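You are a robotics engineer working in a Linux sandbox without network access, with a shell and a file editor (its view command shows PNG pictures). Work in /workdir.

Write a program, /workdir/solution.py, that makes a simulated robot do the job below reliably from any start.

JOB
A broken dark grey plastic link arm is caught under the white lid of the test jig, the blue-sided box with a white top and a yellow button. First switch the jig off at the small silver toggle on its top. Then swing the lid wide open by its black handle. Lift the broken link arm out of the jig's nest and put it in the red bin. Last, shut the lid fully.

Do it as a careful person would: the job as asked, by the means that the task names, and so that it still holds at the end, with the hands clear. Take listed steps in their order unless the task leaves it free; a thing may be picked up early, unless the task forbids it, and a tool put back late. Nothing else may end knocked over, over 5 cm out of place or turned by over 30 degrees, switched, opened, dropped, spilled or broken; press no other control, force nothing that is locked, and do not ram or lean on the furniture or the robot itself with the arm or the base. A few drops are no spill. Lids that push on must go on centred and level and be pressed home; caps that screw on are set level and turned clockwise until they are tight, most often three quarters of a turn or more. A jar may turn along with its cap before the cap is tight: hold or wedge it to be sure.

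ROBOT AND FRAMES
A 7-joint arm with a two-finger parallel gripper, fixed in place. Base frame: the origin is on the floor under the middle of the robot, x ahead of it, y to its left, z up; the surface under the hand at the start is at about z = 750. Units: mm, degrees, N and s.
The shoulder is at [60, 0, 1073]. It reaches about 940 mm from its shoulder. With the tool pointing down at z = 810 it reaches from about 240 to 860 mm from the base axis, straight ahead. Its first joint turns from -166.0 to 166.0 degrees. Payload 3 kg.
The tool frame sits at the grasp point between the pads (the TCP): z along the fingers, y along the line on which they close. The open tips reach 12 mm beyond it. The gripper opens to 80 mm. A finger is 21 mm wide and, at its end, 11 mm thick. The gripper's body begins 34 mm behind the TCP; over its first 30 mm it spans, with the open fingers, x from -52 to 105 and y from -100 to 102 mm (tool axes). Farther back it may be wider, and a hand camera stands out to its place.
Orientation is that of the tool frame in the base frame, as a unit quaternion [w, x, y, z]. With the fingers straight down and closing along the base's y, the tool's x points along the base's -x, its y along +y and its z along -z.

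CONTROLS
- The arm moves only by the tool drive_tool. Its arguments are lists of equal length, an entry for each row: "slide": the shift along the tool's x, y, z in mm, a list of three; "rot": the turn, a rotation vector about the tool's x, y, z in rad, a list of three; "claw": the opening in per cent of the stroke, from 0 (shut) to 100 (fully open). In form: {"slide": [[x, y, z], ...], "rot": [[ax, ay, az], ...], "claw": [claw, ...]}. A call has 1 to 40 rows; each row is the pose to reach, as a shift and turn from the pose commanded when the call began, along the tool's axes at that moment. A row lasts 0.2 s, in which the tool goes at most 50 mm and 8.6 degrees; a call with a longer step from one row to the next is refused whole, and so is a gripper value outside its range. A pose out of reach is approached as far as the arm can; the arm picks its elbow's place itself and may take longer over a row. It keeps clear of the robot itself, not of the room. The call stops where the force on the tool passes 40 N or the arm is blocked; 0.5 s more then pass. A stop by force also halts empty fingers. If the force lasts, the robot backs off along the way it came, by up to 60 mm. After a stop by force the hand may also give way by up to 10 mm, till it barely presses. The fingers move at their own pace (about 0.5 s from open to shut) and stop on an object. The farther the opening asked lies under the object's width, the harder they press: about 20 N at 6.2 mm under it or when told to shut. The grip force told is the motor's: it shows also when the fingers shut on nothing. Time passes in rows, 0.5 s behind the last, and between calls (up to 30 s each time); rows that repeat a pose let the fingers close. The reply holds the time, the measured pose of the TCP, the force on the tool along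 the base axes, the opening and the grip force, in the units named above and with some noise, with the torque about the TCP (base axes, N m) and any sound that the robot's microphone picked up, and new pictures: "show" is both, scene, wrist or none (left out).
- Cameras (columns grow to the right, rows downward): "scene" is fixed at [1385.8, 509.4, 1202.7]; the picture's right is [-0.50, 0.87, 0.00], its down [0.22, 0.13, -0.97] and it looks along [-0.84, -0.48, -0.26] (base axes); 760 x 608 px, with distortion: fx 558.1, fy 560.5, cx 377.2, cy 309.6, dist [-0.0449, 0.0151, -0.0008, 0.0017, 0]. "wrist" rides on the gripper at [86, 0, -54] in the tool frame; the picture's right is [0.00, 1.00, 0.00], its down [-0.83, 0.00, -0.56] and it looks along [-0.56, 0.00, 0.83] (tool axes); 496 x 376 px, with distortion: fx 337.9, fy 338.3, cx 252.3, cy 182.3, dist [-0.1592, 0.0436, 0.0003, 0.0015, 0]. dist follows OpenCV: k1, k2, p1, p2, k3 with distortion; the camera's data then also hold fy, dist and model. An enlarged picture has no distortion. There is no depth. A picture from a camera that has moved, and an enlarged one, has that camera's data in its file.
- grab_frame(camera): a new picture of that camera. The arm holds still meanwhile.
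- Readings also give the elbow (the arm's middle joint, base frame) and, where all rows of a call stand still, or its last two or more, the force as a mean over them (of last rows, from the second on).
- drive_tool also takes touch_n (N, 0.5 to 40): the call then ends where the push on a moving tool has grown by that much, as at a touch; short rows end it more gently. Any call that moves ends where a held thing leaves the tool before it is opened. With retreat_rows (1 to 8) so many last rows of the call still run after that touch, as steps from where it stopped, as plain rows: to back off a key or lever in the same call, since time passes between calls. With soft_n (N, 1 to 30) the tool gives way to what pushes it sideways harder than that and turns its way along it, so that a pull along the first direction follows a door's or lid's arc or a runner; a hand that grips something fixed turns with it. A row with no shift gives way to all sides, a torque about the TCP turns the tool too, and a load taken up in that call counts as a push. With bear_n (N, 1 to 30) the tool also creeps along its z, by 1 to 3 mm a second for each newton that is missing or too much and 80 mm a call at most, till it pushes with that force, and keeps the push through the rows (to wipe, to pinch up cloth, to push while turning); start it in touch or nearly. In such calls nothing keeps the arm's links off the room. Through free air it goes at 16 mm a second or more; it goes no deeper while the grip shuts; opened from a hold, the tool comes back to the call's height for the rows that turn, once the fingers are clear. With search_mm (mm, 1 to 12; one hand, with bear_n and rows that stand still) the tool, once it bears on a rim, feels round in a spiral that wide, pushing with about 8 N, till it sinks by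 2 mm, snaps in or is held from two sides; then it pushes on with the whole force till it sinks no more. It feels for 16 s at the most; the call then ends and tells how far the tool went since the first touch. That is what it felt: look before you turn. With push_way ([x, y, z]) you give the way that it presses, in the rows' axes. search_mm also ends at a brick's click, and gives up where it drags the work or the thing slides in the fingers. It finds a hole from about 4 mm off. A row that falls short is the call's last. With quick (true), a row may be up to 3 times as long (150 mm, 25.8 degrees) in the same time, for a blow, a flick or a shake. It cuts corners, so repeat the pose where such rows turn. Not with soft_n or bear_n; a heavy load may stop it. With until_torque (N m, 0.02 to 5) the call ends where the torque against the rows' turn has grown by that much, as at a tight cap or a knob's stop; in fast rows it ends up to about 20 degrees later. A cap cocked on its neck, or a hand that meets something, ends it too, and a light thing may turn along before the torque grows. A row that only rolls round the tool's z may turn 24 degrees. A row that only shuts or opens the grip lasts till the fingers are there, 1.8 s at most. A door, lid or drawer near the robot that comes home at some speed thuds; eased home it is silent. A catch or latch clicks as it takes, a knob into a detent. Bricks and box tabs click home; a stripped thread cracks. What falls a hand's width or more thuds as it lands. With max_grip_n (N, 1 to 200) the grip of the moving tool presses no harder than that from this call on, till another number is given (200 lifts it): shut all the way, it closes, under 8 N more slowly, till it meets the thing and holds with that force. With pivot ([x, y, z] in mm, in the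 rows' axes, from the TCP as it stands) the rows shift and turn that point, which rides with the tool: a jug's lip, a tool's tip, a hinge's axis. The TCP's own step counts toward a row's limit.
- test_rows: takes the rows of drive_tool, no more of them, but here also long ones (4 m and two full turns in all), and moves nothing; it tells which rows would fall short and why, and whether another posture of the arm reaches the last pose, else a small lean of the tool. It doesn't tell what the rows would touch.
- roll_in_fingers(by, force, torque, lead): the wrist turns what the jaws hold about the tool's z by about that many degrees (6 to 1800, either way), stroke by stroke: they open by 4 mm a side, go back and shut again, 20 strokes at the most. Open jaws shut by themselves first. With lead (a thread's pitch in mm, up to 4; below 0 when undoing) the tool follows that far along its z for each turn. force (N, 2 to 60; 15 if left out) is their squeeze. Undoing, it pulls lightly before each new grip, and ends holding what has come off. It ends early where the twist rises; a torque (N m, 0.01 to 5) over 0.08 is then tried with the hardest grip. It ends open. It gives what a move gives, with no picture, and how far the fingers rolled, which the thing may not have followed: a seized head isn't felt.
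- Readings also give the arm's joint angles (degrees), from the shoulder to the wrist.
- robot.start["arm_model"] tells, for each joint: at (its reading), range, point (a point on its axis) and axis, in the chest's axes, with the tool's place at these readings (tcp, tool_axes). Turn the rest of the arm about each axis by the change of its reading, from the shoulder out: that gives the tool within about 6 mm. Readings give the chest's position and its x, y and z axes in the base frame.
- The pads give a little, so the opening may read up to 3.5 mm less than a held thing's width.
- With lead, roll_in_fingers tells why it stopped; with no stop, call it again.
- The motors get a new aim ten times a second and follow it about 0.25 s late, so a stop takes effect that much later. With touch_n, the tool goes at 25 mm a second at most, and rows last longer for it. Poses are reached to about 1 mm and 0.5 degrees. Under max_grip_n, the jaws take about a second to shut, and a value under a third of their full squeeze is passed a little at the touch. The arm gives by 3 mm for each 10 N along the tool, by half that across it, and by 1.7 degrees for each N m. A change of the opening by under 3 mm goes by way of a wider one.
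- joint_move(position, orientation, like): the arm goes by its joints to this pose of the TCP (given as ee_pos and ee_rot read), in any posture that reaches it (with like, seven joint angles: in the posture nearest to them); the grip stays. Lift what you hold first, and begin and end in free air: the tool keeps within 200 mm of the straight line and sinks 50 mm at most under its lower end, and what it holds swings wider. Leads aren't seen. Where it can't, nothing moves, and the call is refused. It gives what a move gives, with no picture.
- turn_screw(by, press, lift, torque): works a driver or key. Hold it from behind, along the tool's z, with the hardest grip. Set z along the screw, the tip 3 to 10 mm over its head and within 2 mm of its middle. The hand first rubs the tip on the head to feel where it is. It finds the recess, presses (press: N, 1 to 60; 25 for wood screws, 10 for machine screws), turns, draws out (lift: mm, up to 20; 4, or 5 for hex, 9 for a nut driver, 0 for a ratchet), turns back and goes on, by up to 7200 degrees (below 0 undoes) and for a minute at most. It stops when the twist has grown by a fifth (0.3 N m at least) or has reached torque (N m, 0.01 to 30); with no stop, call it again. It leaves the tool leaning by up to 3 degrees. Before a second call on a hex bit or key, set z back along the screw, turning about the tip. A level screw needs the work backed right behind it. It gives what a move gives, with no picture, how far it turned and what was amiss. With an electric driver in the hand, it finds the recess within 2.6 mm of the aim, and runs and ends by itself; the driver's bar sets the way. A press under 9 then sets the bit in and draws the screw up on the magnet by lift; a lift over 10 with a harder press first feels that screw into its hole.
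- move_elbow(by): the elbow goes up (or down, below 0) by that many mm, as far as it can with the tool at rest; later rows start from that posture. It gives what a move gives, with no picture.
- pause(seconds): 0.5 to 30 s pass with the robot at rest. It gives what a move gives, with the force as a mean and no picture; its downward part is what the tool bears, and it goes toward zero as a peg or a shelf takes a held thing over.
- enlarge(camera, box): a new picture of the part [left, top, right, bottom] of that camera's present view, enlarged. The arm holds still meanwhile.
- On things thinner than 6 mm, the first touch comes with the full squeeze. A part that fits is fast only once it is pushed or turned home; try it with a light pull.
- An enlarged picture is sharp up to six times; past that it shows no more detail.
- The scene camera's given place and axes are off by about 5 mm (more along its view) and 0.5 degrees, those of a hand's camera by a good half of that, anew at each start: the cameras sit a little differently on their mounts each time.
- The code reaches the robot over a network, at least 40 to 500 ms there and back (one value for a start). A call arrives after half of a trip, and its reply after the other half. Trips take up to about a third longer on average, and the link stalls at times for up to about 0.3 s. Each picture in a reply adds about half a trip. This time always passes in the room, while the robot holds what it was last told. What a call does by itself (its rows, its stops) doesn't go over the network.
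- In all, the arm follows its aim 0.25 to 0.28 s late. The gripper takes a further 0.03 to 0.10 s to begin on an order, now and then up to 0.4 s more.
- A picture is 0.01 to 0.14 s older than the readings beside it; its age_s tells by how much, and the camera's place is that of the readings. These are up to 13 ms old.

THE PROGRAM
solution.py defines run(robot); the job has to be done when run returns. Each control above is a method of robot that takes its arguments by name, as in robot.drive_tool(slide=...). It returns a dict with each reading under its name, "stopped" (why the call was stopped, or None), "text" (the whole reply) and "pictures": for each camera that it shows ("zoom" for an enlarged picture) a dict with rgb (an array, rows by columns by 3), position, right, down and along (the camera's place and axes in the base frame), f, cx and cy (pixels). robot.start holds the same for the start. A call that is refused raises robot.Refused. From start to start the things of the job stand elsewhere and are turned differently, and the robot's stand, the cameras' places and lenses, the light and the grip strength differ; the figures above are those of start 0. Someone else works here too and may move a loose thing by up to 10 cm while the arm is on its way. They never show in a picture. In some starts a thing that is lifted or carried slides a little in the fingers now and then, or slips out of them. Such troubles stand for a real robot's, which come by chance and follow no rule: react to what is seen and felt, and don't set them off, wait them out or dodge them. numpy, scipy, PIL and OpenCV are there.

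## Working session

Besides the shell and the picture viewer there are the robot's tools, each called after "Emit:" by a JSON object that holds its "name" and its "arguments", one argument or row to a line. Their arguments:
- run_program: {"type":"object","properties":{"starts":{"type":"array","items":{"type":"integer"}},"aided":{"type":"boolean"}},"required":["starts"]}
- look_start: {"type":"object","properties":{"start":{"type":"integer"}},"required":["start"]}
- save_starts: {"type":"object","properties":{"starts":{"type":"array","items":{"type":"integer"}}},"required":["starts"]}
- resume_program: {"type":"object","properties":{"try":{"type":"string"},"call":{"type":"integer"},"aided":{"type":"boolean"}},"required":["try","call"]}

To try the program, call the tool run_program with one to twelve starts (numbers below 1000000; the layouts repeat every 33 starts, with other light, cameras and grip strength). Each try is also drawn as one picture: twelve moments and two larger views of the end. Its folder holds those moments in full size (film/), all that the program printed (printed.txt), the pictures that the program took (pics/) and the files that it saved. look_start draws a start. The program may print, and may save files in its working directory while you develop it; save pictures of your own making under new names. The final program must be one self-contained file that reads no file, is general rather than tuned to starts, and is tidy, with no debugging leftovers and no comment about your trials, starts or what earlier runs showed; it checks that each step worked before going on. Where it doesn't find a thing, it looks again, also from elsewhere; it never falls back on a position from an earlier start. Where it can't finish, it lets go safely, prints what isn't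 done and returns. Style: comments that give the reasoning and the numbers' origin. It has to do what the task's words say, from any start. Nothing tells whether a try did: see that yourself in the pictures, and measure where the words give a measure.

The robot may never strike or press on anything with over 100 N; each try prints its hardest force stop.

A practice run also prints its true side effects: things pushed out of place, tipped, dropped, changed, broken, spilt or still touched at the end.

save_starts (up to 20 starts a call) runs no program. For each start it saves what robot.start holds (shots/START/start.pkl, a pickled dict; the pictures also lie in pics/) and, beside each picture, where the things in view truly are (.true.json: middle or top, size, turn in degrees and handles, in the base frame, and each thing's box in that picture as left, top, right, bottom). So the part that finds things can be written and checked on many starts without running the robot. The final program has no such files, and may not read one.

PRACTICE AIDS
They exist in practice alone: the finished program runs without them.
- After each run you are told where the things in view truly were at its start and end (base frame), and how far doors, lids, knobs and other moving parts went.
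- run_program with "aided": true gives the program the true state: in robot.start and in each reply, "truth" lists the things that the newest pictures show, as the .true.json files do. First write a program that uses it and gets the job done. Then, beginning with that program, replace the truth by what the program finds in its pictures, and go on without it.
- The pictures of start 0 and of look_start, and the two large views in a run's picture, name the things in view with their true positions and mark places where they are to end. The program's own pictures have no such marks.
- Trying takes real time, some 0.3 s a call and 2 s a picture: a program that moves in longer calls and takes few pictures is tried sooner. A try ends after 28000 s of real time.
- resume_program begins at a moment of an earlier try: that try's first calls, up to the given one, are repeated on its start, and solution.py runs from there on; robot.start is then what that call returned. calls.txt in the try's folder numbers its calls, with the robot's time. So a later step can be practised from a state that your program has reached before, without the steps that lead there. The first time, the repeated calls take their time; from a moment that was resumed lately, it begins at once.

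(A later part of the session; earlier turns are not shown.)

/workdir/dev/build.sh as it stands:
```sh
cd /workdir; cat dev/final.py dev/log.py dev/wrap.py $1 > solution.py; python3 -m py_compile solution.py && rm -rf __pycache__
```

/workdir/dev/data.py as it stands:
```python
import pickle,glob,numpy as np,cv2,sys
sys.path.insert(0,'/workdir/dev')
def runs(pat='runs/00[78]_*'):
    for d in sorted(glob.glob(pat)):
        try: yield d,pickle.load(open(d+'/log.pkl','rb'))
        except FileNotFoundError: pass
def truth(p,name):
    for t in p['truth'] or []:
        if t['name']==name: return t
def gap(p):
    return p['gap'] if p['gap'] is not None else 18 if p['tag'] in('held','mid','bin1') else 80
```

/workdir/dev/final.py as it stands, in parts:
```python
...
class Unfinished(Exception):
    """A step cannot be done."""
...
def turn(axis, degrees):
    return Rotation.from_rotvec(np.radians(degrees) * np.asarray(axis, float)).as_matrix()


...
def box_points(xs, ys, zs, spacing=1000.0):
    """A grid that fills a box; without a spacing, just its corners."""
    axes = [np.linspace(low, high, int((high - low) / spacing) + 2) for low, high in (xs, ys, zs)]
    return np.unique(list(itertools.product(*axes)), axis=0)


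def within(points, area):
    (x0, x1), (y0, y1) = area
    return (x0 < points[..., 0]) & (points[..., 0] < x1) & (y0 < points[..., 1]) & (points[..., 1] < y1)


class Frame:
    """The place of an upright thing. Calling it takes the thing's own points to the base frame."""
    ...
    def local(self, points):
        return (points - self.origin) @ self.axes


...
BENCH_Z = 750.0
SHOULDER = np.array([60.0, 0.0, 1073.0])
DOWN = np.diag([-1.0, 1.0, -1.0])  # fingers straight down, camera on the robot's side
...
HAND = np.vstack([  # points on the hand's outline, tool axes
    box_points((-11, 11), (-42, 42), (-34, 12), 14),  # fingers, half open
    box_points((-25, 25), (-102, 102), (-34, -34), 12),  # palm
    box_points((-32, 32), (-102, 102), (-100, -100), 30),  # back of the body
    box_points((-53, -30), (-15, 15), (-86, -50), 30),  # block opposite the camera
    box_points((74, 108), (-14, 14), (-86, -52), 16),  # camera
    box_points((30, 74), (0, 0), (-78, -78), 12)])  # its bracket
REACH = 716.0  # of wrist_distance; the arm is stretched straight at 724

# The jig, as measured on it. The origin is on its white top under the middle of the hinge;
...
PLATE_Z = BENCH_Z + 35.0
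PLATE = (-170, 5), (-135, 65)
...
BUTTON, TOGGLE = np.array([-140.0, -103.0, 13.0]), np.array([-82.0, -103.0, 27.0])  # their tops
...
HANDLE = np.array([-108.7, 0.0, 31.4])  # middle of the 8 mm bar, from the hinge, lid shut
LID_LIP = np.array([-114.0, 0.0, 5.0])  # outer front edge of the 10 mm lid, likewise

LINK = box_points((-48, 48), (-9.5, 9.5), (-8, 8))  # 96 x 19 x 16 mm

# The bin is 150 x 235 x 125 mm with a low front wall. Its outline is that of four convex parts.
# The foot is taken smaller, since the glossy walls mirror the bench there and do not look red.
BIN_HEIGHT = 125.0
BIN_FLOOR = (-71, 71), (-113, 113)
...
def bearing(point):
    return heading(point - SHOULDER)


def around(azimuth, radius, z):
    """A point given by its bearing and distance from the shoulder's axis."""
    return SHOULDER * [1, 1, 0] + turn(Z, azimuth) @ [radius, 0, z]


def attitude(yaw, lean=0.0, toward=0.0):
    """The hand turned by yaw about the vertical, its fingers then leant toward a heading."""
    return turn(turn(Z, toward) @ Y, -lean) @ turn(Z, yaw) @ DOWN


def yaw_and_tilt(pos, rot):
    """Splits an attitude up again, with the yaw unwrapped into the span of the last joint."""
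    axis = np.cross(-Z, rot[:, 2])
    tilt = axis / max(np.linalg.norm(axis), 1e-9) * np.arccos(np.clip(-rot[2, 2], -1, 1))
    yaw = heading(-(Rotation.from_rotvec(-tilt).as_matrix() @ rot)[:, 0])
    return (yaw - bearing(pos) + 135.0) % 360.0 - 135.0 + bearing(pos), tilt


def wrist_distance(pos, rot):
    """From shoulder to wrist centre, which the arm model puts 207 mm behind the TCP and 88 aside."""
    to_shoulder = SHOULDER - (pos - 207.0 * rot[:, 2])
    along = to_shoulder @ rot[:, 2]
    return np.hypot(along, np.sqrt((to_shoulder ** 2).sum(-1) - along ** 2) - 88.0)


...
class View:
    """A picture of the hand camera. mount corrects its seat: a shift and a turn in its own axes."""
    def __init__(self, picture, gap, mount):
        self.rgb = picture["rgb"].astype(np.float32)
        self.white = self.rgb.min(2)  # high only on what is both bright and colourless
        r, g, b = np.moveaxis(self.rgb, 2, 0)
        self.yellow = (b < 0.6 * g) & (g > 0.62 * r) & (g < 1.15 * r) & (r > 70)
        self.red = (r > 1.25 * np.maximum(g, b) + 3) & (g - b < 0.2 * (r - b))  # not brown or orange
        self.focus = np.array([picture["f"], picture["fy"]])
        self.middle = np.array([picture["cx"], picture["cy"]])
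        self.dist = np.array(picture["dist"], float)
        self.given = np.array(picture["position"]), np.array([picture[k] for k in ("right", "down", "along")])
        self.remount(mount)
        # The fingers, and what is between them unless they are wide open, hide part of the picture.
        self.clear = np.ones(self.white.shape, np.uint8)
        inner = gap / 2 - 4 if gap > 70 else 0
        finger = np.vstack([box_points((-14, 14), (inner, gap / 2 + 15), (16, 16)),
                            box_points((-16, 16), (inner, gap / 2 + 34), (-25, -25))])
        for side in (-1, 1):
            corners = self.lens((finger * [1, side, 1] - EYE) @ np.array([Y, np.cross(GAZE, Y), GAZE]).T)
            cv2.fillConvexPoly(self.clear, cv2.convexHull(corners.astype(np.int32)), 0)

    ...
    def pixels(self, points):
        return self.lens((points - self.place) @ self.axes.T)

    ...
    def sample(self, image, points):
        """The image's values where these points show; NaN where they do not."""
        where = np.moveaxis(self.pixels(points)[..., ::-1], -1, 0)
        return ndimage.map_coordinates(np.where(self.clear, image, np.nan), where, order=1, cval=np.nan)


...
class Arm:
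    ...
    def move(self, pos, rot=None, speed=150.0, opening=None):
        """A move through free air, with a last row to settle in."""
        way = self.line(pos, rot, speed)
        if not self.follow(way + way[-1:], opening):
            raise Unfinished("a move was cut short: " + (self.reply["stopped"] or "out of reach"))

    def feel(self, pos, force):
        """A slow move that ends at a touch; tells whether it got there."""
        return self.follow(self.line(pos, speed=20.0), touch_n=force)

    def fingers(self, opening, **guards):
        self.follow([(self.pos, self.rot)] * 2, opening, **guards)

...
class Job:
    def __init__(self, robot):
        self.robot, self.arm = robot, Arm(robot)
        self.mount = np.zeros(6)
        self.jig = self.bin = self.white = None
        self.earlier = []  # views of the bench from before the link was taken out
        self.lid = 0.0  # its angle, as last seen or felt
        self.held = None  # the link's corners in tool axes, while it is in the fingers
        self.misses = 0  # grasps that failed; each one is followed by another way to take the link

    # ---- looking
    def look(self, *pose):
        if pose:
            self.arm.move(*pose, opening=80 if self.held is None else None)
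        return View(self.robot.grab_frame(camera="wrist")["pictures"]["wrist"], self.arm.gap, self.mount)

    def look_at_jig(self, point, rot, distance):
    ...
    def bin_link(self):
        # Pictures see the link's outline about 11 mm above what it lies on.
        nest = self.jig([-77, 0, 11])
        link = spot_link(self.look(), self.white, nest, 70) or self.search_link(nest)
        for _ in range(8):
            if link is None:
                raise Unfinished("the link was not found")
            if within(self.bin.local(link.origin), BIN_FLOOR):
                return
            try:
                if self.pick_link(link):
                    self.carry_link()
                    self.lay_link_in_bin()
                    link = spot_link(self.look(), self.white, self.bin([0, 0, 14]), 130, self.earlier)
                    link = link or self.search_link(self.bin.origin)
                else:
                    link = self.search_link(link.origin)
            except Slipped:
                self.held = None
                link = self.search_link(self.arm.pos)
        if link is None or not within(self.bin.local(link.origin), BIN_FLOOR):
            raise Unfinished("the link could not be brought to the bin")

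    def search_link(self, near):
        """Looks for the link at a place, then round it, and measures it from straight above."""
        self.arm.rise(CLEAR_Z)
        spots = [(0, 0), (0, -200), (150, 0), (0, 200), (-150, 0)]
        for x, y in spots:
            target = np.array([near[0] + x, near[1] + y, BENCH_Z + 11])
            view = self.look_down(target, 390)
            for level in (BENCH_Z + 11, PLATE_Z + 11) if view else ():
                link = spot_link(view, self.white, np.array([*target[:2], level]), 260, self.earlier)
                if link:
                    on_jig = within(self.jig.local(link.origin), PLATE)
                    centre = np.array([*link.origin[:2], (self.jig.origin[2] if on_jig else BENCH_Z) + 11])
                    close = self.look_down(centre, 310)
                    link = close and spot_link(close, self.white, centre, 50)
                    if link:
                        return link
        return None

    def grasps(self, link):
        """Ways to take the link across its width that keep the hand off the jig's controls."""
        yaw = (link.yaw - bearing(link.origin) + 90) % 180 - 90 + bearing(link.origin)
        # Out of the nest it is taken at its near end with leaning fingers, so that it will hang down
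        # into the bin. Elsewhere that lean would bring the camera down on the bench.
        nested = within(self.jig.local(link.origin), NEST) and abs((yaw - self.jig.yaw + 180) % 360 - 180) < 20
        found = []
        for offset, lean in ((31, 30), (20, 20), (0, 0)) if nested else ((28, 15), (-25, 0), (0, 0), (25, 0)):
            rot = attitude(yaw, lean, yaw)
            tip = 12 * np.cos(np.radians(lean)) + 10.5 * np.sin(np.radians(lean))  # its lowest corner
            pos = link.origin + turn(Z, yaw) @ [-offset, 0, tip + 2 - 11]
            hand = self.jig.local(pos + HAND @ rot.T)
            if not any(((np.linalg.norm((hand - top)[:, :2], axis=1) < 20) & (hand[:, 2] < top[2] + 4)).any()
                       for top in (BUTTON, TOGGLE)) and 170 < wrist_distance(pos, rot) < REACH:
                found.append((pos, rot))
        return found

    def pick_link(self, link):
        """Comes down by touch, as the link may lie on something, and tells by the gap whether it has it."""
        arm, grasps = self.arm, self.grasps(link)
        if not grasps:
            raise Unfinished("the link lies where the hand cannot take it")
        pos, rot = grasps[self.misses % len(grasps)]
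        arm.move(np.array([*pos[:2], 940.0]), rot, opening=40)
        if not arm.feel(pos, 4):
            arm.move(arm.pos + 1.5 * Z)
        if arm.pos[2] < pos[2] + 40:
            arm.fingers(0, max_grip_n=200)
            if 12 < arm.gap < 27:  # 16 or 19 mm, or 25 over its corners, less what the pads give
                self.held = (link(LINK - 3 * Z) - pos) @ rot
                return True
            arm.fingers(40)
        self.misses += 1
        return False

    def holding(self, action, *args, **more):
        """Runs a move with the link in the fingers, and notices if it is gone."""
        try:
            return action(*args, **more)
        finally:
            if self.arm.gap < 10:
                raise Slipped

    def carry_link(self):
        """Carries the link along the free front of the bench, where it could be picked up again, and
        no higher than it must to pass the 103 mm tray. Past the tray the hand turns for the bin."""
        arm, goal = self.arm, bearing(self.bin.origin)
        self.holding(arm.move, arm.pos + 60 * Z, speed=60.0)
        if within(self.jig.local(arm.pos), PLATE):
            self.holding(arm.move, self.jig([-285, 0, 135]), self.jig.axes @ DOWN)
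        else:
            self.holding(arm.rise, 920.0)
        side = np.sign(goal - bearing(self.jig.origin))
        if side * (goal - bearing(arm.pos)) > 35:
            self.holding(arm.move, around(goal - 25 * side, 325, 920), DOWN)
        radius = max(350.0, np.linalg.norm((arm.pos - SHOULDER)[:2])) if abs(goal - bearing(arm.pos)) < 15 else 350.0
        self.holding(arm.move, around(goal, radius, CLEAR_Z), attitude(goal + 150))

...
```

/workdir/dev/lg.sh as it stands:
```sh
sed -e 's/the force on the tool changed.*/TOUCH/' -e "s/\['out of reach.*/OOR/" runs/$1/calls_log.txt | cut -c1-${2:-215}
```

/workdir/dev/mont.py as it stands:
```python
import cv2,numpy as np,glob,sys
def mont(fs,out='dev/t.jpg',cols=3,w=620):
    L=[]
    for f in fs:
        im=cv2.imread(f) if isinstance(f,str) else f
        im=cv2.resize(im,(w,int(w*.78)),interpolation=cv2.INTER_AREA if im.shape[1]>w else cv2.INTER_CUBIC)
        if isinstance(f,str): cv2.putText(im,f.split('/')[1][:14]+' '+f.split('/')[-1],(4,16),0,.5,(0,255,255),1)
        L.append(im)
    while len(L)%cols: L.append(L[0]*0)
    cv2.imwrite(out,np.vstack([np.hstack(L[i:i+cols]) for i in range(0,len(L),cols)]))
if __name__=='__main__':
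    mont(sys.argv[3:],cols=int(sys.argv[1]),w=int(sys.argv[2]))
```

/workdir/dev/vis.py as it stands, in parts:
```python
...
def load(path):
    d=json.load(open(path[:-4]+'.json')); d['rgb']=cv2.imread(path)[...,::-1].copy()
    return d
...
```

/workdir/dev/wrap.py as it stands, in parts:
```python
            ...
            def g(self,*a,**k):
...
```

View /workdir/runs/013_start22/film.png

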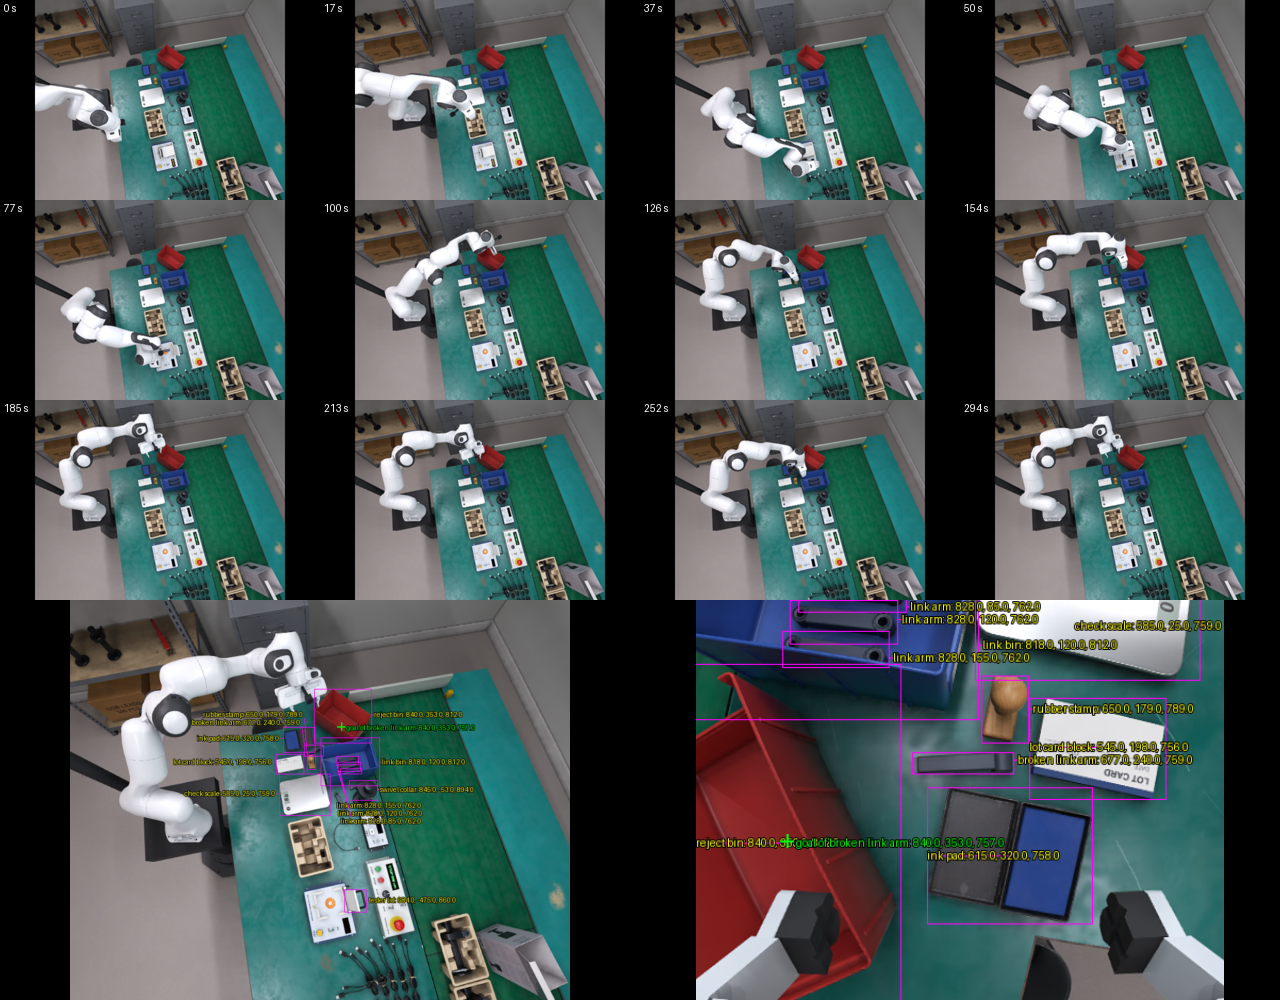

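```bash
cd /workdir && python3 - <<'EOF'
import pickle,sys,numpy as np
sys.path.insert(0,'dev')
from final import *
import glob
L=pickle.load(open('runs/013_start19/log.pkl','rb'))
for j in L['start']['arm_model']['joints'] if 'joints' in L['start']['arm_model'] else L['start']['arm_model']: print(j)
EOF
for s in 18 20 21 23; do echo == $s; sh dev/lg.sh 013_start$s 190 | sed -n '/raise carry_link/,/# bin_link/p' | grep -E "picture|pick_link|# " | cut -c1-190| head -14; done; grep -h "  test" runs/*/calls_log.txt | sort | uniq -c | sort -rn | head -5
```

```text
at
range
point
axis
slides
tcp
tool_axes
== 18
  # raise carry_link Slipped()
  picture 10 search_link wrist [('switch', -22.0, '', ''), ('er lid', 103.5, '', ''), ('nk arm', [385.0, 162.0, 758.0], 158.0, 180), ('ct bin', [788.0, 426.0, 812.0], 176.0, 0)]
  picture 11 search_link wrist [('switch', -22.0, '', ''), ('er lid', 103.5, '', ''), ('nk arm', [385.0, 162.0, 758.0], 158.0, 180), ('ct bin', [788.0, 426.0, 812.0], 176.0, 0)]
  # search_link -> ([386.5, 162.8, 761.0], -22.0) lid 104.2 jig ([671.2, -425.0, 785.5], 0.1) bin ([788.1, 424.3, 750.0], 176.3)
114.4 pick_link 33  [361.5, 173.2, 940.8] F [-1.0, 1.2, 0.2] gap 39.7 0.1 j [-11, -38, 56, 168, 33, 32, 35]  
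123.4 pick_link 40 {'touch_n': 4} [361.4, 174.6, 770.4] F [0.5, 0.3, -0.4] gap 39.7 0.1 j [-104, -22, 147, 166, 11, -11, 57]  
124.9 pick_link 4 {'touch_n': 4} [361.0, 173.6, 766.2] F [0.0, 0.2, -0.1] gap 39.7 0.0 j [-106, -23, 148, 166, 10, -12, 57]  
126.1 pick_link 2 {'max_grip_n': 200} [360.9, 173.6, 766.3] F [0.2, -0.2, -0.1] gap 18.0 40.4 j [-106, -23, 148, 166, 10, -12, 57]  
  # pick_link -> True lid 104.2 jig ([671.2, -425.0, 785.5], 0.1) bin ([788.1, 424.3, 750.0], 176.3)
  # carry_link -> None lid 104.2 jig ([671.2, -425.0, 785.5], 0.1) bin ([788.1, 424.3, 750.0], 176.3)
  picture 12 lay_link_in_bin wrist [('switch', -22.0, '', ''), ('er lid', 103.5, '', ''), ('nk arm', [798.0, 461.0, 959.0], -24.0, 132), ('ct bin', [788.0, 426.0, 812.0], 176.0, 0)]
  # lay_link_in_bin -> None lid 104.2 jig ([671.2, -425.0, 785.5], 0.1) bin ([790.0, 426.8, 750.0], 176.4)
  picture 13 bin_link wrist [('switch', -22.0, '', ''), ('er lid', 103.5, '', ''), ('nk arm', [799.0, 475.0, 762.0], -55.0, 180), ('ct bin', [788.0, 426.0, 813.0], 176.0, 0)]
  # bin_link -> None lid 104.2 jig ([671.2, -425.0, 785.5], 0.1) bin ([790.0, 426.8, 750.0], 176.4)
== 20
  # raise carry_link Slipped()
  picture 10 search_link wrist [('switch', -22.0, '', ''), ('er lid', 101.9, '', ''), ('nk arm', [397.0, -360.0, 758.0], 43.0, 180), ('ct bin', [809.0, 332.0, 812.0], 0.0, 0)]
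  picture 11 search_link wrist [('switch', -22.0, '', ''), ('er lid', 101.9, '', ''), ('nk arm', [397.0, -360.0, 758.0], 43.0, 180), ('ct bin', [809.0, 332.0, 812.0], 0.0, 0)]
  picture 12 search_link wrist [('switch', -22.0, '', ''), ('er lid', 101.9, '', ''), ('nk arm', [397.0, -360.0, 758.0], 43.0, 180), ('ct bin', [809.0, 332.0, 812.0], 0.0, 0)]
  # search_link -> ([397.1, -359.9, 761.0], 42.0) lid 101.8 jig ([669.5, -476.2, 785.4], -0.3) bin ([813.5, 332.8, 750.0], -0.5)
126.6 pick_link 26  [375.7, -378.2, 940.6] F [0.9, -0.1, 0.0] gap 39.8 0.0 j [-40, 3, -13, 136, 22, 45, -112]  
136.1 pick_link 40 {'touch_n': 4} [375.2, -378.5, 770.9] F [0.0, -0.3, 0.1] gap 39.8 0.0 j [-45, 27, -6, 133, 42, 27, -130]  
137.9 pick_link 4 {'touch_n': 4} [375.4, -378.6, 767.3] F [-0.6, 0.1, 0.1] gap 39.8 0.0 j [-45, 28, -5, 133, 42, 27, -131]  
139.4 pick_link 2 {'max_grip_n': 200} [375.4, -378.6, 767.2] F [0.5, -0.4, 0.3] gap 18.4 20.2 j [-45, 28, -5, 133, 42, 27, -131]  
  # pick_link -> True lid 101.8 jig ([669.5, -476.2, 785.4], -0.3) bin ([813.5, 332.8, 750.0], -0.5)
  # carry_link -> None lid 101.8 jig ([669.5, -476.2, 785.4], -0.3) bin ([813.5, 332.8, 750.0], -0.5)
  picture 13 lay_link_in_bin wrist [('switch', -22.0, '', ''), ('er lid', 101.9, '', ''), ('nk arm', [816.0, 358.0, 965.0], 142.0, 149), ('ct bin', [809.0, 332.0, 812.0], 0.0, 0)]
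  # lay_link_in_bin -> None lid 101.8 jig ([669.5, -476.2, 785.4], -0.3) bin ([809.0, 332.0, 750.0], -0.9)
  picture 14 bin_link wrist [('switch', -22.0, '', ''), ('er lid', 101.9, '', ''), ('nk arm', [821.0, 400.0, 762.0], 155.0, 180), ('ct bin', [809.0, 332.0, 813.0], 0.0, 0)]
== 21
  # raise carry_link Slipped()
  picture 10 search_link wrist [('switch', -22.0, '', ''), ('er lid', 103.2, '', ''), ('nk arm', [380.0, -349.0, 759.0], -18.0, 90), ('ct bin', [815.0, 359.0, 812.0], 15.0, 0)]
  picture 11 search_link wrist [('switch', -22.0, '', ''), ('er lid', 103.2, '', ''), ('nk arm', [380.0, -349.0, 759.0], -18.0, 90), ('ct bin', [815.0, 359.0, 812.0], 15.0, 0)]
  picture 12 search_link wrist [('switch', -22.0, '', ''), ('er lid', 103.2, '', ''), ('nk arm', [380.0, -349.0, 759.0], -18.0, 90), ('ct bin', [815.0, 359.0, 812.0], 15.0, 0)]
  # search_link -> ([382.3, -348.5, 761.0], -18.0) lid 103.8 jig ([671.4, -475.1, 785.3], -0.0) bin ([811.6, 360.9, 750.0], 14.5)
109.5 pick_link 17  [354.4, -339.4, 940.1] F [0.3, -0.1, -0.2] gap 39.8 0.1 j [-84, -9, 37, 153, 32, 25, -57]  
118.6 pick_link 40 {'touch_n': 4} [355.6, -339.5, 770.9] F [0.3, 0.4, 1.0] gap 39.8 0.0 j [-74, 26, 25, 150, 18, -7, -53]  
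120.1 pick_link 4 {'touch_n': 4} [355.6, -339.8, 767.0] F [0.0, 0.0, 0.8] gap 39.8 0.1 j [-74, 27, 25, 150, 18, -7, -53]  
121.3 pick_link 2 {'max_grip_n': 200} [355.6, -339.8, 767.0] F [0.0, 0.7, -0.5] gap 15.8 24.5 j [-74, 27, 25, 150, 18, -7, -53]  
  # pick_link -> True lid 103.8 jig ([671.4, -475.1, 785.3], -0.0) bin ([811.6, 360.9, 750.0], 14.5)
  # carry_link -> None lid 103.8 jig ([671.4, -475.1, 785.3], -0.0) bin ([811.6, 360.9, 750.0], 14.5)
  picture 13 lay_link_in_bin wrist [('switch', -22.0, '', ''), ('er lid', 103.2, '', ''), ('nk arm', [809.0, 385.0, 965.0], 160.0, 77), ('ct bin', [815.0, 359.0, 812.0], 15.0, 0)]
  # raise lay_link_in_bin Slipped()
  picture 14 search_link wrist [('switch', -22.0, '', ''), ('er lid', 103.2, '', ''), ('nk arm', [845.0, 425.0, 762.0], 106.0, 180), ('ct bin', [815.0, 359.0, 813.0], 15.0, 0)]
== 23
  # raise carry_link Slipped()
  picture 10 search_link wrist [('switch', -22.0, '', ''), ('er lid', 102.9, '', ''), ('nk arm', [397.0, -316.0, 759.0], -72.0, 90), ('ct bin', [819.0, 374.0, 812.0], 20.0, 0)]
  picture 11 search_link wrist [('switch', -22.0, '', ''), ('er lid', 102.9, '', ''), ('nk arm', [397.0, -316.0, 759.0], -72.0, 90), ('ct bin', [819.0, 374.0, 812.0], 20.0, 0)]
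  # search_link -> ([397.2, -315.8, 761.0], -72.0) lid 103.8 jig ([670.4, -473.8, 784.9], 0.2) bin ([820.1, 374.0, 750.0], 19.9)
102.1 pick_link 17  [389.1, -287.8, 940.6] F [0.6, 0.7, 0.7] gap 40.2 0.1 j [-37, -10, -5, 156, -23, 22, 51]  
111.2 pick_link 40 {'touch_n': 4} [389.4, -289.6, 771.2] F [0.3, 0.9, 0.1] gap 40.2 0.1 j [-25, 25, -24, 144, -75, -4, 102]  
112.6 pick_link 4 {'touch_n': 4} [389.3, -289.6, 767.4] F [0.1, -0.2, 0.7] gap 40.2 0.1 j [-23, 27, -26, 143, -77, -5, 104]  
113.8 pick_link 2 {'max_grip_n': 200} [389.2, -289.6, 767.4] F [-0.6, -0.5, 0.1] gap 15.8 22.3 j [-23, 27, -26, 143, -77, -5, 104]  
  # pick_link -> True lid 103.8 jig ([670.4, -473.8, 784.9], 0.2) bin ([820.1, 374.0, 750.0], 19.9)
  # raise carry_link Slipped()
  picture 12 search_link wrist [('switch', -22.0, '', ''), ('er lid', 102.9, '', ''), ('nk arm', [357.0, 88.0, 759.0], -7.0, 90), ('ct bin', [819.0, 374.0, 812.0], 20.0, 0)]
  picture 13 search_link wrist [('switch', -22.0, '', ''), ('er lid', 102.9, '', ''), ('nk arm', [357.0, 88.0, 759.0], -7.0, 90), ('ct bin', [819.0, 374.0, 812.0], 20.0, 0)]
  # search_link -> ([360.1, 89.2, 761.0], -7.0) lid 103.8 jig ([670.4, -473.8, 784.9], 0.2) bin ([820.1, 374.0, 750.0], 19.9)
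145.2 pick_link 29  [337.3, 100.5, 944.7] F [-0.3, 0.1, -1.1] gap 40.3 0.1 j [63, -52, -48, 174, -63, 57, 58]  ["out of reach, approached as far as the arm can: row 22 (row 22: the arm would
      8   test every row is in reach
```

```bash
cd /workdir && python3 - <<'EOF'
import pickle,sys,numpy as np
sys.path.insert(0,'dev')
from final import *
L=pickle.load(open('runs/013_start19/log.pkl','rb'))
for k,v in L['start']['arm_model'].items(): print(k,v)
EOF
grep -n "def fk\|def ik" -r dev | head; sh dev/lg.sh 013_start18 190 | sed -n '/raise carry_link/,$p' | grep -v "picture\|#" | cut -c1-170
```

```text
at [2.82, -13.04, -21.36, 116.85, -4.86, 75.38, -16.81]
range [[-164.0, 164.0], [-99.0, 99.0], [-164.0, 164.0], [6.0, 174.0], [-164.0, 164.0], [-33.0, 179.0], [-209.0, 119.0]]
point [[60.0, 0.0, 0.0], [60.0, 0.0, 0.0], [-11.2, -3.5, 307.9], [65.0, -29.8, 325.2], [438.5, -150.0, 307.7], [438.5, -150.0, 307.7], [522.8, -175.4, 200.7]]
axis [[0.0, 0.0, 1.0], [-0.0491, 0.9988, 0.0], [-0.2253, -0.0111, 0.9742], [0.3087, 0.9476, 0.0822], [0.9262, -0.2798, -0.2526], [0.2892, 0.9573, 0.0001], [-0.0003, 0.0002, -1.0]]
slides [False, False, False, False, False, False, False]
tcp [522.7, -175.4, 100.7]
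tool_axes [[-1.0, 0.0, 0.0003], [0.0, 1.0, 0.0002], [-0.0003, 0.0002, -1.0]]
98.8 search_link 2  [363.3, 176.7, 985.9] F [0.0, -0.2, 0.3] gap 0.2 31.1 j [24, -28, 7, 160, 4, 48, -153]  
103.8 search_link 22  [349.2, 214.1, 1057.8] F [-0.4, 0.8, -0.2] gap 79.7 0.0 j [2, -32, 45, 146, -10, 71, -66]  
106.7 search_link 4  [375.6, 202.5, 978.6] F [-0.7, 0.0, 0.1] gap 79.7 0.0 j [-7, -21, 52, 148, -17, 60, -56]  
114.4 pick_link 33  [361.5, 173.2, 940.8] F [-1.0, 1.2, 0.2] gap 39.7 0.1 j [-11, -38, 56, 168, 33, 32, 35]  
123.4 pick_link 40 {'touch_n': 4} [361.4, 174.6, 770.4] F [0.5, 0.3, -0.4] gap 39.7 0.1 j [-104, -22, 147, 166, 11, -11, 57]  
124.9 pick_link 4 {'touch_n': 4} [361.0, 173.6, 766.2] F [0.0, 0.2, -0.1] gap 39.7 0.0 j [-106, -23, 148, 166, 10, -12, 57]  
126.1 pick_link 2 {'max_grip_n': 200} [360.9, 173.6, 766.3] F [0.2, -0.2, -0.1] gap 18.0 40.4 j [-106, -23, 148, 166, 10, -12, 57]  
128.1 carry_link 7  [360.6, 174.3, 825.9] F [-0.7, 0.4, -0.3] gap 18.0 39.9 j [-63, -15, 107, 169, 19, 1, 49]  
129.9 carry_link 6  [361.1, 174.9, 922.6] F [0.6, 0.4, -0.5] gap 18.0 40.5 j [-14, -34, 60, 168, 35, 28, 34]  
138.6 carry_link 40  [361.7, 175.0, 981.8] F [-0.2, -0.3, -1.5] gap 18.0 39.7 j [26, -28, 4, 161, 2, 47, -147]  
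140.2 carry_link 5  [362.1, 175.7, 984.4] F [0.5, 0.6, 0.3] gap 18.0 39.4 j [27, -28, 3, 161, 2, 47, -151]  
144.7 lay_link_in_bin 19  [810.6, 451.6, 983.8] F [-0.4, -0.6, 0.4] gap 18.0 39.7 j [29, 56, 4, 55, -5, 39, -137]  
146.3 lay_link_in_bin 4  [822.4, 463.9, 957.5] F [0.2, 0.2, -0.9] gap 18.0 39.9 j [30, 59, 3, 58, -6, 22, -135]  
153.0 lay_link_in_bin 29 {'touch_n': 4} [823.0, 464.7, 843.9] F [0.4, -1.0, 0.6] gap 18.0 40.0 j [30, 73, 3, 50, -8, 17, -134]  
154.2 lay_link_in_bin 2  [823.0, 464.7, 843.9] F [-0.3, 0.8, 1.0] gap 40.1 0.1 j [30, 73, 3, 50, -8, 17, -134]  
156.6 lay_link_in_bin 9  [823.2, 464.6, 985.0] F [0.8, -0.4, -1.2] gap 40.1 0.0 j [30, 57, 3, 58, -6, 25, -136]  
157.8 lay_link_in_bin 2  [823.2, 464.5, 984.9] F [0.2, -0.6, 0.1] gap 80.2 0.0 j [30, 57, 3, 58, -6, 25, -136]  
163.8 shut_lid 23  [528.4, -105.3, 1060.4] F [0.7, 1.0, -0.1] gap 80.2 0.0 j [-3, -11, -10, 132, -2, 58, -118]  
164.7 shut_lid 0 {'by': 150} [528.7, -105.2, 1060.3] F [0.2, -0.3, 0.1] gap 80.2 0.1 j [-3, -11, -10, 132, -2, 58, -118]  OOR
167.7 look_at_lid 12  [630.7, -390.4, 1007.9] F [0.4, 0.5, -0.7] gap 80.2 0.0 j [-11, 24, -22, 102, -18, 44, -110]  
169.7 grip_handle 6  [740.7, -398.5, 941.1] F [0.6, 0.1, 0.3] gap 20.2 0.1 j [-15, 61, -18, 47, -13, 76, -115]  
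172.7 grip_handle 12 {'touch_n': 4} [731.0, -415.6, 909.4] F [0.2, 0.1, 1.1] gap 20.2 0.0 j [-16, 62, -18, 50, -14, 72, -114] stopped in row 12: TOUCH
174.6 grip_handle 2 {'max_grip_n': 10} [731.2, -415.4, 909.8] F [2.2, -1.7, 2.0] gap 7.2 31.2 j [-16, 62, -18, 50, -14, 72, -114]  
175.6 grip_handle 2  [730.4, -414.7, 908.5] F [0.2, 0.0, 0.2] gap 11.3 0.0 j [-16, 61, -18, 51, -14, 71, -114]  
176.6 grip_handle 2 {'touch_n': 4} [730.1, -418.4, 901.5] F [-0.2, -0.1, -0.8] gap 11.3 0.1 j [-17, 62, -18, 50, -14, 71, -114]  
177.8 grip_handle 2  [730.0, -418.4, 901.8] F [-0.2, 1.0, 0.5] gap 7.2 30.2 j [-17, 63, -18, 50, -14, 72, -114]  
186.4 swing 40 {'touch_n': 20} [565.1, -418.7, 847.1] F [-3.5, -2.0, 1.6] gap 7.5 30.8 j [-20, 34, -18, 112, -16, 26, -111]  
187.2 swing 1 {'touch_n': 20} [563.7, -419.1, 843.8] F [-3.2, -1.7, 1.8] gap 7.5 30.8 j [-21, 34, -18, 112, -16, 25, -111]  
190.3 swing 18 {'touch_n': 6} [561.1, -418.9, 835.2] F [-3.3, -0.3, 2.1] gap 7.5 29.9 j [-21, 35, -18, 113, -16, 23, -111] stopped in row 12: TOUCH
191.4 shut_lid 2  [562.0, -419.3, 835.0] F [0.3, -1.7, -0.4] gap 21.5 0.0 j [-21, 35, -18, 112, -16, 23, -111]  
193.0 shut_lid 5  [561.5, -401.6, 882.2] F [0.4, 0.8, -0.1] gap 21.5 0.0 j [-19, 28, -19, 116, -17, 27, -110]  
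198.2 look_at_lid 23  [511.9, -460.6, 972.2] F [0.2, -0.3, 0.2] gap 80.0 0.0 j [-24, 24, -24, 103, 12, 55, -54]  
```

```bash
cd /workdir && python3 - <<'EOF'
p='dev/final.py'; s=open(p).read()
def rep(a,b,n=1):
    global s
    assert s.count(a)==n,(a,s.count(a))
    s=s.replace(a,b)
a=s.index('    def grasps(self, link):'); b=s.index('    def holding(self')
s=s[:a]+'''    def grasps(self, link):
        """Ways to take the link across its width, each with a cost for how awkward it is.

        Taken at one end with leaning fingers, it will hang down into the bin. Closing fingers turn it
        into line from up to 50 degrees askew, so the wide palm can be turned away from tall things.
        """
        ways = enumerate(((31, 30), (28, 15), (0, 0), (-28, -30)))  # mm off its middle, and the lean
        for (rank, (offset, lean)), end, skew in itertools.product(ways, (0, 180), (0, 25, -25, 50, -50)):
            yaw = link.yaw + end + skew
            rot = attitude(yaw, lean, yaw)
            tip = 12 * np.cos(np.radians(lean)) + 10.5 * abs(np.sin(np.radians(lean)))  # its lowest corner
            lift = (tip + 2 - LINK_SEEN) * Z
            pos = link.origin + turn(Z, link.yaw + end) @ [-offset, 0, 0] + lift
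            stretch = wrist_distance(pos + np.outer([0, 50, 100, 150], Z), rot)
            twist = yaw_and_tilt(pos, rot)[0] - bearing(pos)
            if FOLDED < stretch.min() and stretch.max() < REACH and -105 < twist < 195 and self.fits(pos, rot):
                cost = rank + abs(skew) / 15 + max(FOLDED + 60 - stretch.min(), 0) / 10 + 4 * self.missed.count(skew)
                if not within(self.jig.local(link.origin), PLATE):
                    body = pos + BODY @ rot.T
                    covered = self.view.sample(self.view.tall, body[body[:, 2] < BENCH_Z + BIN_HEIGHT + 5])
                    cost += np.sqrt(np.nansum(covered)) * 3
                held = ((LINK + [offset, 0, 8 - LINK_SEEN]) @ turn(Z, yaw).T - lift) @ rot
                yield cost, skew, pos, rot, held

    def fits(self, pos, rot):
        """Whether the hand stays off the jig's controls and lid, and its body 20 mm over jig and bench."""
        hand, body = (self.jig.local(pos + points @ rot.T) for points in (HAND, BODY))
        floor = np.where(within(body, PLATE), 0.0, BENCH_Z - PLATE_Z)
        return (body[:, 2] > floor + 20).all() and not any(
            (within(hand, area) & (hand[:, 2] < top)).any() for area, top in KEEP_OFF)

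    def pick_link(self, link):
        """Comes down by touch, as the link may lie on something, and tells by the gap whether it has it."""
        arm, grasps = self.arm, list(self.grasps(link))
        if not grasps:
            raise Unfinished("the link lies where the hand cannot take it")
        _, skew, pos, rot, held = min(grasps, key=lambda grasp: grasp[0])
        # The link's width as the 21 mm fingers meet it, and 10 mm to spare on each side.
        opening = (19 + 21 * abs(np.sin(np.radians(skew)))) / np.cos(np.radians(skew)) + 20
        arm.move(np.array([*pos[:2], 940.0]), rot, opening=opening)
        if not arm.feel(pos, 4):
            arm.move(arm.pos + 1.5 * Z)
        if arm.pos[2] < pos[2] + 40:
            arm.fingers(0, max_grip_n=200)
            if 12 < arm.gap < 27:  # 16 or 19 mm, or 25 over its corners, less what the pads give
                self.held = held
                return True
            arm.fingers(opening)
        self.missed.append(skew)
        return False

'''+s[b:]
rep('''        self.misses = 0  # grasps that failed; each one is followed by another way to take the link
''','''        self.missed = []  # skews of the grasps that failed, so that another one is tried next
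''')
rep('''        self.jig = self.bin = self.white = None
''','''        self.jig = self.bin = self.white = self.view = None
''')
rep('''        return View(self.robot.grab_frame(camera="wrist")["pictures"]["wrist"], self.arm.gap, self.mount)
''','''        self.view = View(self.robot.grab_frame(camera="wrist")["pictures"]["wrist"], self.arm.gap, self.mount)
        return self.view
''')
rep('''REACH = 716.0  # of wrist_distance; the arm is stretched straight at 724
''','''BODY = HAND[HAND[:, 2] <= -34]
FOLDED, REACH = 230.0, 716.0  # span of wrist_distance; the elbow's stops are at about 205 and 724
''')
rep('''LID_LIP = np.array([-114.0, 0.0, 5.0])  # outer front edge of the 10 mm lid, likewise

LINK = box_points((-48, 48), (-9.5, 9.5), (-8, 8))  # 96 x 19 x 16 mm
''','''LID_LIP = np.array([-114.0, 0.0, 5.0])  # outer front edge of the 10 mm lid, likewise
KEEP_OFF = [(((x - 18, x + 18), (y - 18, y + 18)), z + 4) for x, y, z in (BUTTON, TOGGLE)]
KEEP_OFF += [(((-12, 70), (-55, 55)), 140)]  # the open lid

LINK = box_points((-48, 48), (-9.5, 9.5), (-8, 8))  # 96 x 19 x 16 mm
LINK_SEEN = 11.0  # pictures see its outline about this far above what it lies on
''')
rep('''        self.focus = np.array''','''        self.tall = ((r > g) & (r > 1.2 * b)) | (b > 1.3 * g)  # the colours of tray, stamp and bins
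        self.focus = np.array''')
rep('''        # Pictures see the link's outline about 11 mm above what it lies on.
        nest = self.jig([-77, 0, 11])
''','''        nest = self.jig([-77, 0, LINK_SEEN])
''')
rep('self.bin([0, 0, 14]), 130','self.bin([0, 0, 4 + LINK_SEEN]), 130')
rep('near[1] + y, BENCH_Z + 11])','near[1] + y, BENCH_Z + LINK_SEEN])')
rep('for level in (BENCH_Z + 11, PLATE_Z + 11) if view else ():','for level in (BENCH_Z, PLATE_Z) if view else ():')
rep('np.array([*target[:2], level]), 260','np.array([*target[:2], level + LINK_SEEN]), 260')
rep('if on_jig else BENCH_Z) + 11])','if on_jig else BENCH_Z) + LINK_SEEN])')
rep('''            self.holding(arm.move, around(goal - 25 * side, 325, 920), DOWN)
        radius = max(350.0, np.linalg.norm((arm.pos - SHOULDER)[:2])) if abs(goal - bearing(arm.pos)) < 15 else 350.0
''','''            self.holding(arm.move, around(goal - 25 * side, 340, 920), DOWN)
        radius = max(400.0, np.linalg.norm((arm.pos - SHOULDER)[:2])) if abs(goal - bearing(arm.pos)) < 15 else 400.0
''')
open(p,'w').write(s)
EOF
awk 'length>120{print FILENAME": "FNR": "length}' dev/final.py
cat > dev/t_grasp.py <<'EOF'
import sys,pickle,glob,numpy as np,cv2
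sys.path.insert(0,'/workdir/dev')
from final import *
from data import truth
from mont import mont
ims=[]
for d in sorted(glob.glob(sys.argv[1])):
    L=pickle.load(open(d+'/log.pkl','rb')); P=L['pics']
    lid=[truth(p,'tester lid') for p in P if truth(p,'tester lid')][0]
    class R: start=L['start']
    job=Job(R); job.jig=Frame([lid['centre'][0]+60,lid['centre'][1],785],0)
    for i,p in enumerate(P):
        t=truth(p,'broken link arm')
        last=i+1==len(P) or P[i+1]['tag']!=p['tag']
        if t and (p['tag']=='search_link' and last or p['tag']=='bin_link' and i<10) and t['centre'][0]<740:
            c=t['centre']; link=Frame([c[0],c[1],796 if c[2]>785 else 761],t['yaw'])
            job.view=v=View(p['pic'],80,np.zeros(6))
            G=sorted(job.grasps(link),key=lambda g:g[0])
            print(d[5:],i,c,t['yaw'],len(G),[(round(g[0],1),g[1],round(yaw_and_tilt(g[2],g[3])[0]),round(np.degrees(np.arcsin(g[3][2,0]))),round(wrist_distance(g[2]+100*Z,g[3]))) for g in G[:4]])
            if p['tag']=='search_link' and G:
                im=v.rgb.astype(np.uint8)[...,::-1].copy(); im[v.tall]=im[v.tall]//2+np.uint8([0,127,127])
                for q in v.pixels(G[0][2]+HAND@G[0][3].T): cv2.circle(im,tuple(int(a) for a in q),2,(0,0,255),-1)
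                ims.append(im)
mont(ims[:12],cols=4,w=400)
EOF
python3 dev/t_grasp.py 'runs/01[23]_*'
```

```text
012_start14 9 [593.0, -470.0, 793.0] 0.0 14 [(0.0, 0, 0, -30, 533), (1.0, 0, 0, -15, 565), (1.7, 25, 25, -30, 569), (1.7, -25, -25, -30, 513)]
012_start14 11 [589.0, -469.0, 797.0] 6.0 14 [(0.0, 0, 6, -30, 540), (1.0, 0, 6, -15, 568), (1.7, 25, 31, -30, 578), (1.7, -25, -19, -30, 516)]
012_start15 9 [593.0, -470.0, 793.0] 0.0 14 [(0.0, 0, 0, -30, 533), (1.0, 0, 0, -15, 565), (1.7, 25, 25, -30, 569), (1.7, -25, -25, -30, 513)]
012_start15 11 [417.0, -509.0, 758.0] -26.0 12 [(np.float64(1.0), 0, -26, -15, 467), (np.float64(2.0), 0, -26, 0, 534), (np.float64(2.7), 25, -1, -15, 482), (np.float64(2.7), -25, -51, -15, 460)]
012_start16 9 [593.0, -370.0, 793.0] 0.0 15 [(0.0, 0, 0, -30, 463), (1.0, 0, 0, -15, 498), (1.7, 25, 25, -30, 495), (1.7, -25, -25, -30, 447)]
012_start16 11 [452.0, -368.0, 776.0] 18.0 7 [(np.float64(1.0), 0, 18, -15, 416), (np.float64(2.7), -25, -7, -15, 398), (np.float64(4.3), -50, -32, -15, 389), (np.float64(6.3), 25, 43, -15, 438)]
012_start17 9 [593.0, -470.0, 793.0] 0.0 14 [(0.0, 0, 0, -30, 533), (1.0, 0, 0, -15, 565), (1.7, 25, 25, -30, 569), (1.7, -25, -25, -30, 513)]
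012_start17 11 [594.0, -471.0, 793.0] 1.0 14 [(0.0, 0, 1, -30, 536), (1.0, 0, 1, -15, 568), (1.7, 25, 26, -30, 572), (1.7, -25, -24, -30, 516)]
013_start18 9 [593.0, -420.0, 793.0] 0.0 15 [(0.0, 0, 0, -30, 497), (1.0, 0, 0, -15, 530), (1.7, 25, 25, -30, 531), (1.7, -25, -25, -30, 479)]
013_start18 11 [385.0, 162.0, 758.0] 158.0 24 [(np.float64(1.0), 0, 158, -15, 336), (np.float64(2.7), 25, 183, -15, 348), (np.float64(2.7), -25, 133, -15, 316), (np.float64(3.0), 0, -22, 30, 381)]
013_start19 9 [593.0, -470.0, 793.0] 0.0 14 [(0.0, 0, 0, -30, 533), (1.0, 0, 0, -15, 565), (1.7, 25, 25, -30, 569), (1.7, -25, -25, -30, 513)]
013_start19 11 [342.0, 21.0, 758.0] 0.0 8 [(np.float64(2.0), 0, 180, -15, 280), (np.float64(3.0), 0, 0, 30, 338), (np.float64(4.3), -25, 155, -15, 273), (np.float64(4.7), 25, 25, 30, 332)]
013_start20 9 [593.0, -470.0, 793.0] 0.0 14 [(0.0, 0, 0, -30, 533), (1.0, 0, 0, -15, 565), (1.7, 25, 25, -30, 569), (1.7, -25, -25, -30, 513)]
013_start20 12 [397.0, -360.0, 758.0] 43.0 24 [(np.float64(1.0), 0, 43, -15, 412), (np.float64(2.7), -25, 18, -15, 389), (np.float64(3.0), 0, -137, 30, 423), (np.float64(3.7), 25, 68, 0, 405)]
013_start21 9 [593.0, -470.0, 793.0] 0.0 14 [(0.0, 0, 0, -30, 533), (1.0, 0, 0, -15, 565), (1.7, 25, 25, -30, 569), (1.7, -25, -25, -30, 513)]
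013_start21 12 [380.0, -349.0, 759.0] -18.0 23 [(np.float64(1.0), 0, -18, -15, 319), (np.float64(2.0), 0, -18, 0, 386), (np.float64(2.7), -25, -43, -15, 312), (np.float64(3.7), 25, 7, 0, 386)]
013_start22 9 [593.0, -470.0, 793.0] 0.0 14 [(0.0, 0, 0, -30, 533), (1.0, 0, 0, -15, 565), (1.7, 25, 25, -30, 569), (1.7, -25, -25, -30, 513)]
013_start22 26 [677.0, 240.0, 759.0] 14.0 22 [(np.float64(17.9), -25, 169, 0, 574), (np.float64(18.9), -25, 169, 30, 473), (np.float64(18.9), -25, -11, -15, 504), (np.float64(19.5), 0, 14, 0, 574)]
013_start23 9 [593.0, -470.0, 793.0] 0.0 14 [(0.0, 0, 0, -30, 533), (1.0, 0, 0, -15, 565), (1.7, 25, 25, -30, 569), (1.7, -25, -25, -30, 513)]
013_start23 13 [357.0, 88.0, 759.0] -7.0 9 [(np.float64(1.0), 0, 173, -15, 301), (np.float64(2.7), 25, 198, -15, 305), (np.float64(2.8), -25, 148, -15, 288), (np.float64(3.0), 0, -7, 30, 357)]
```

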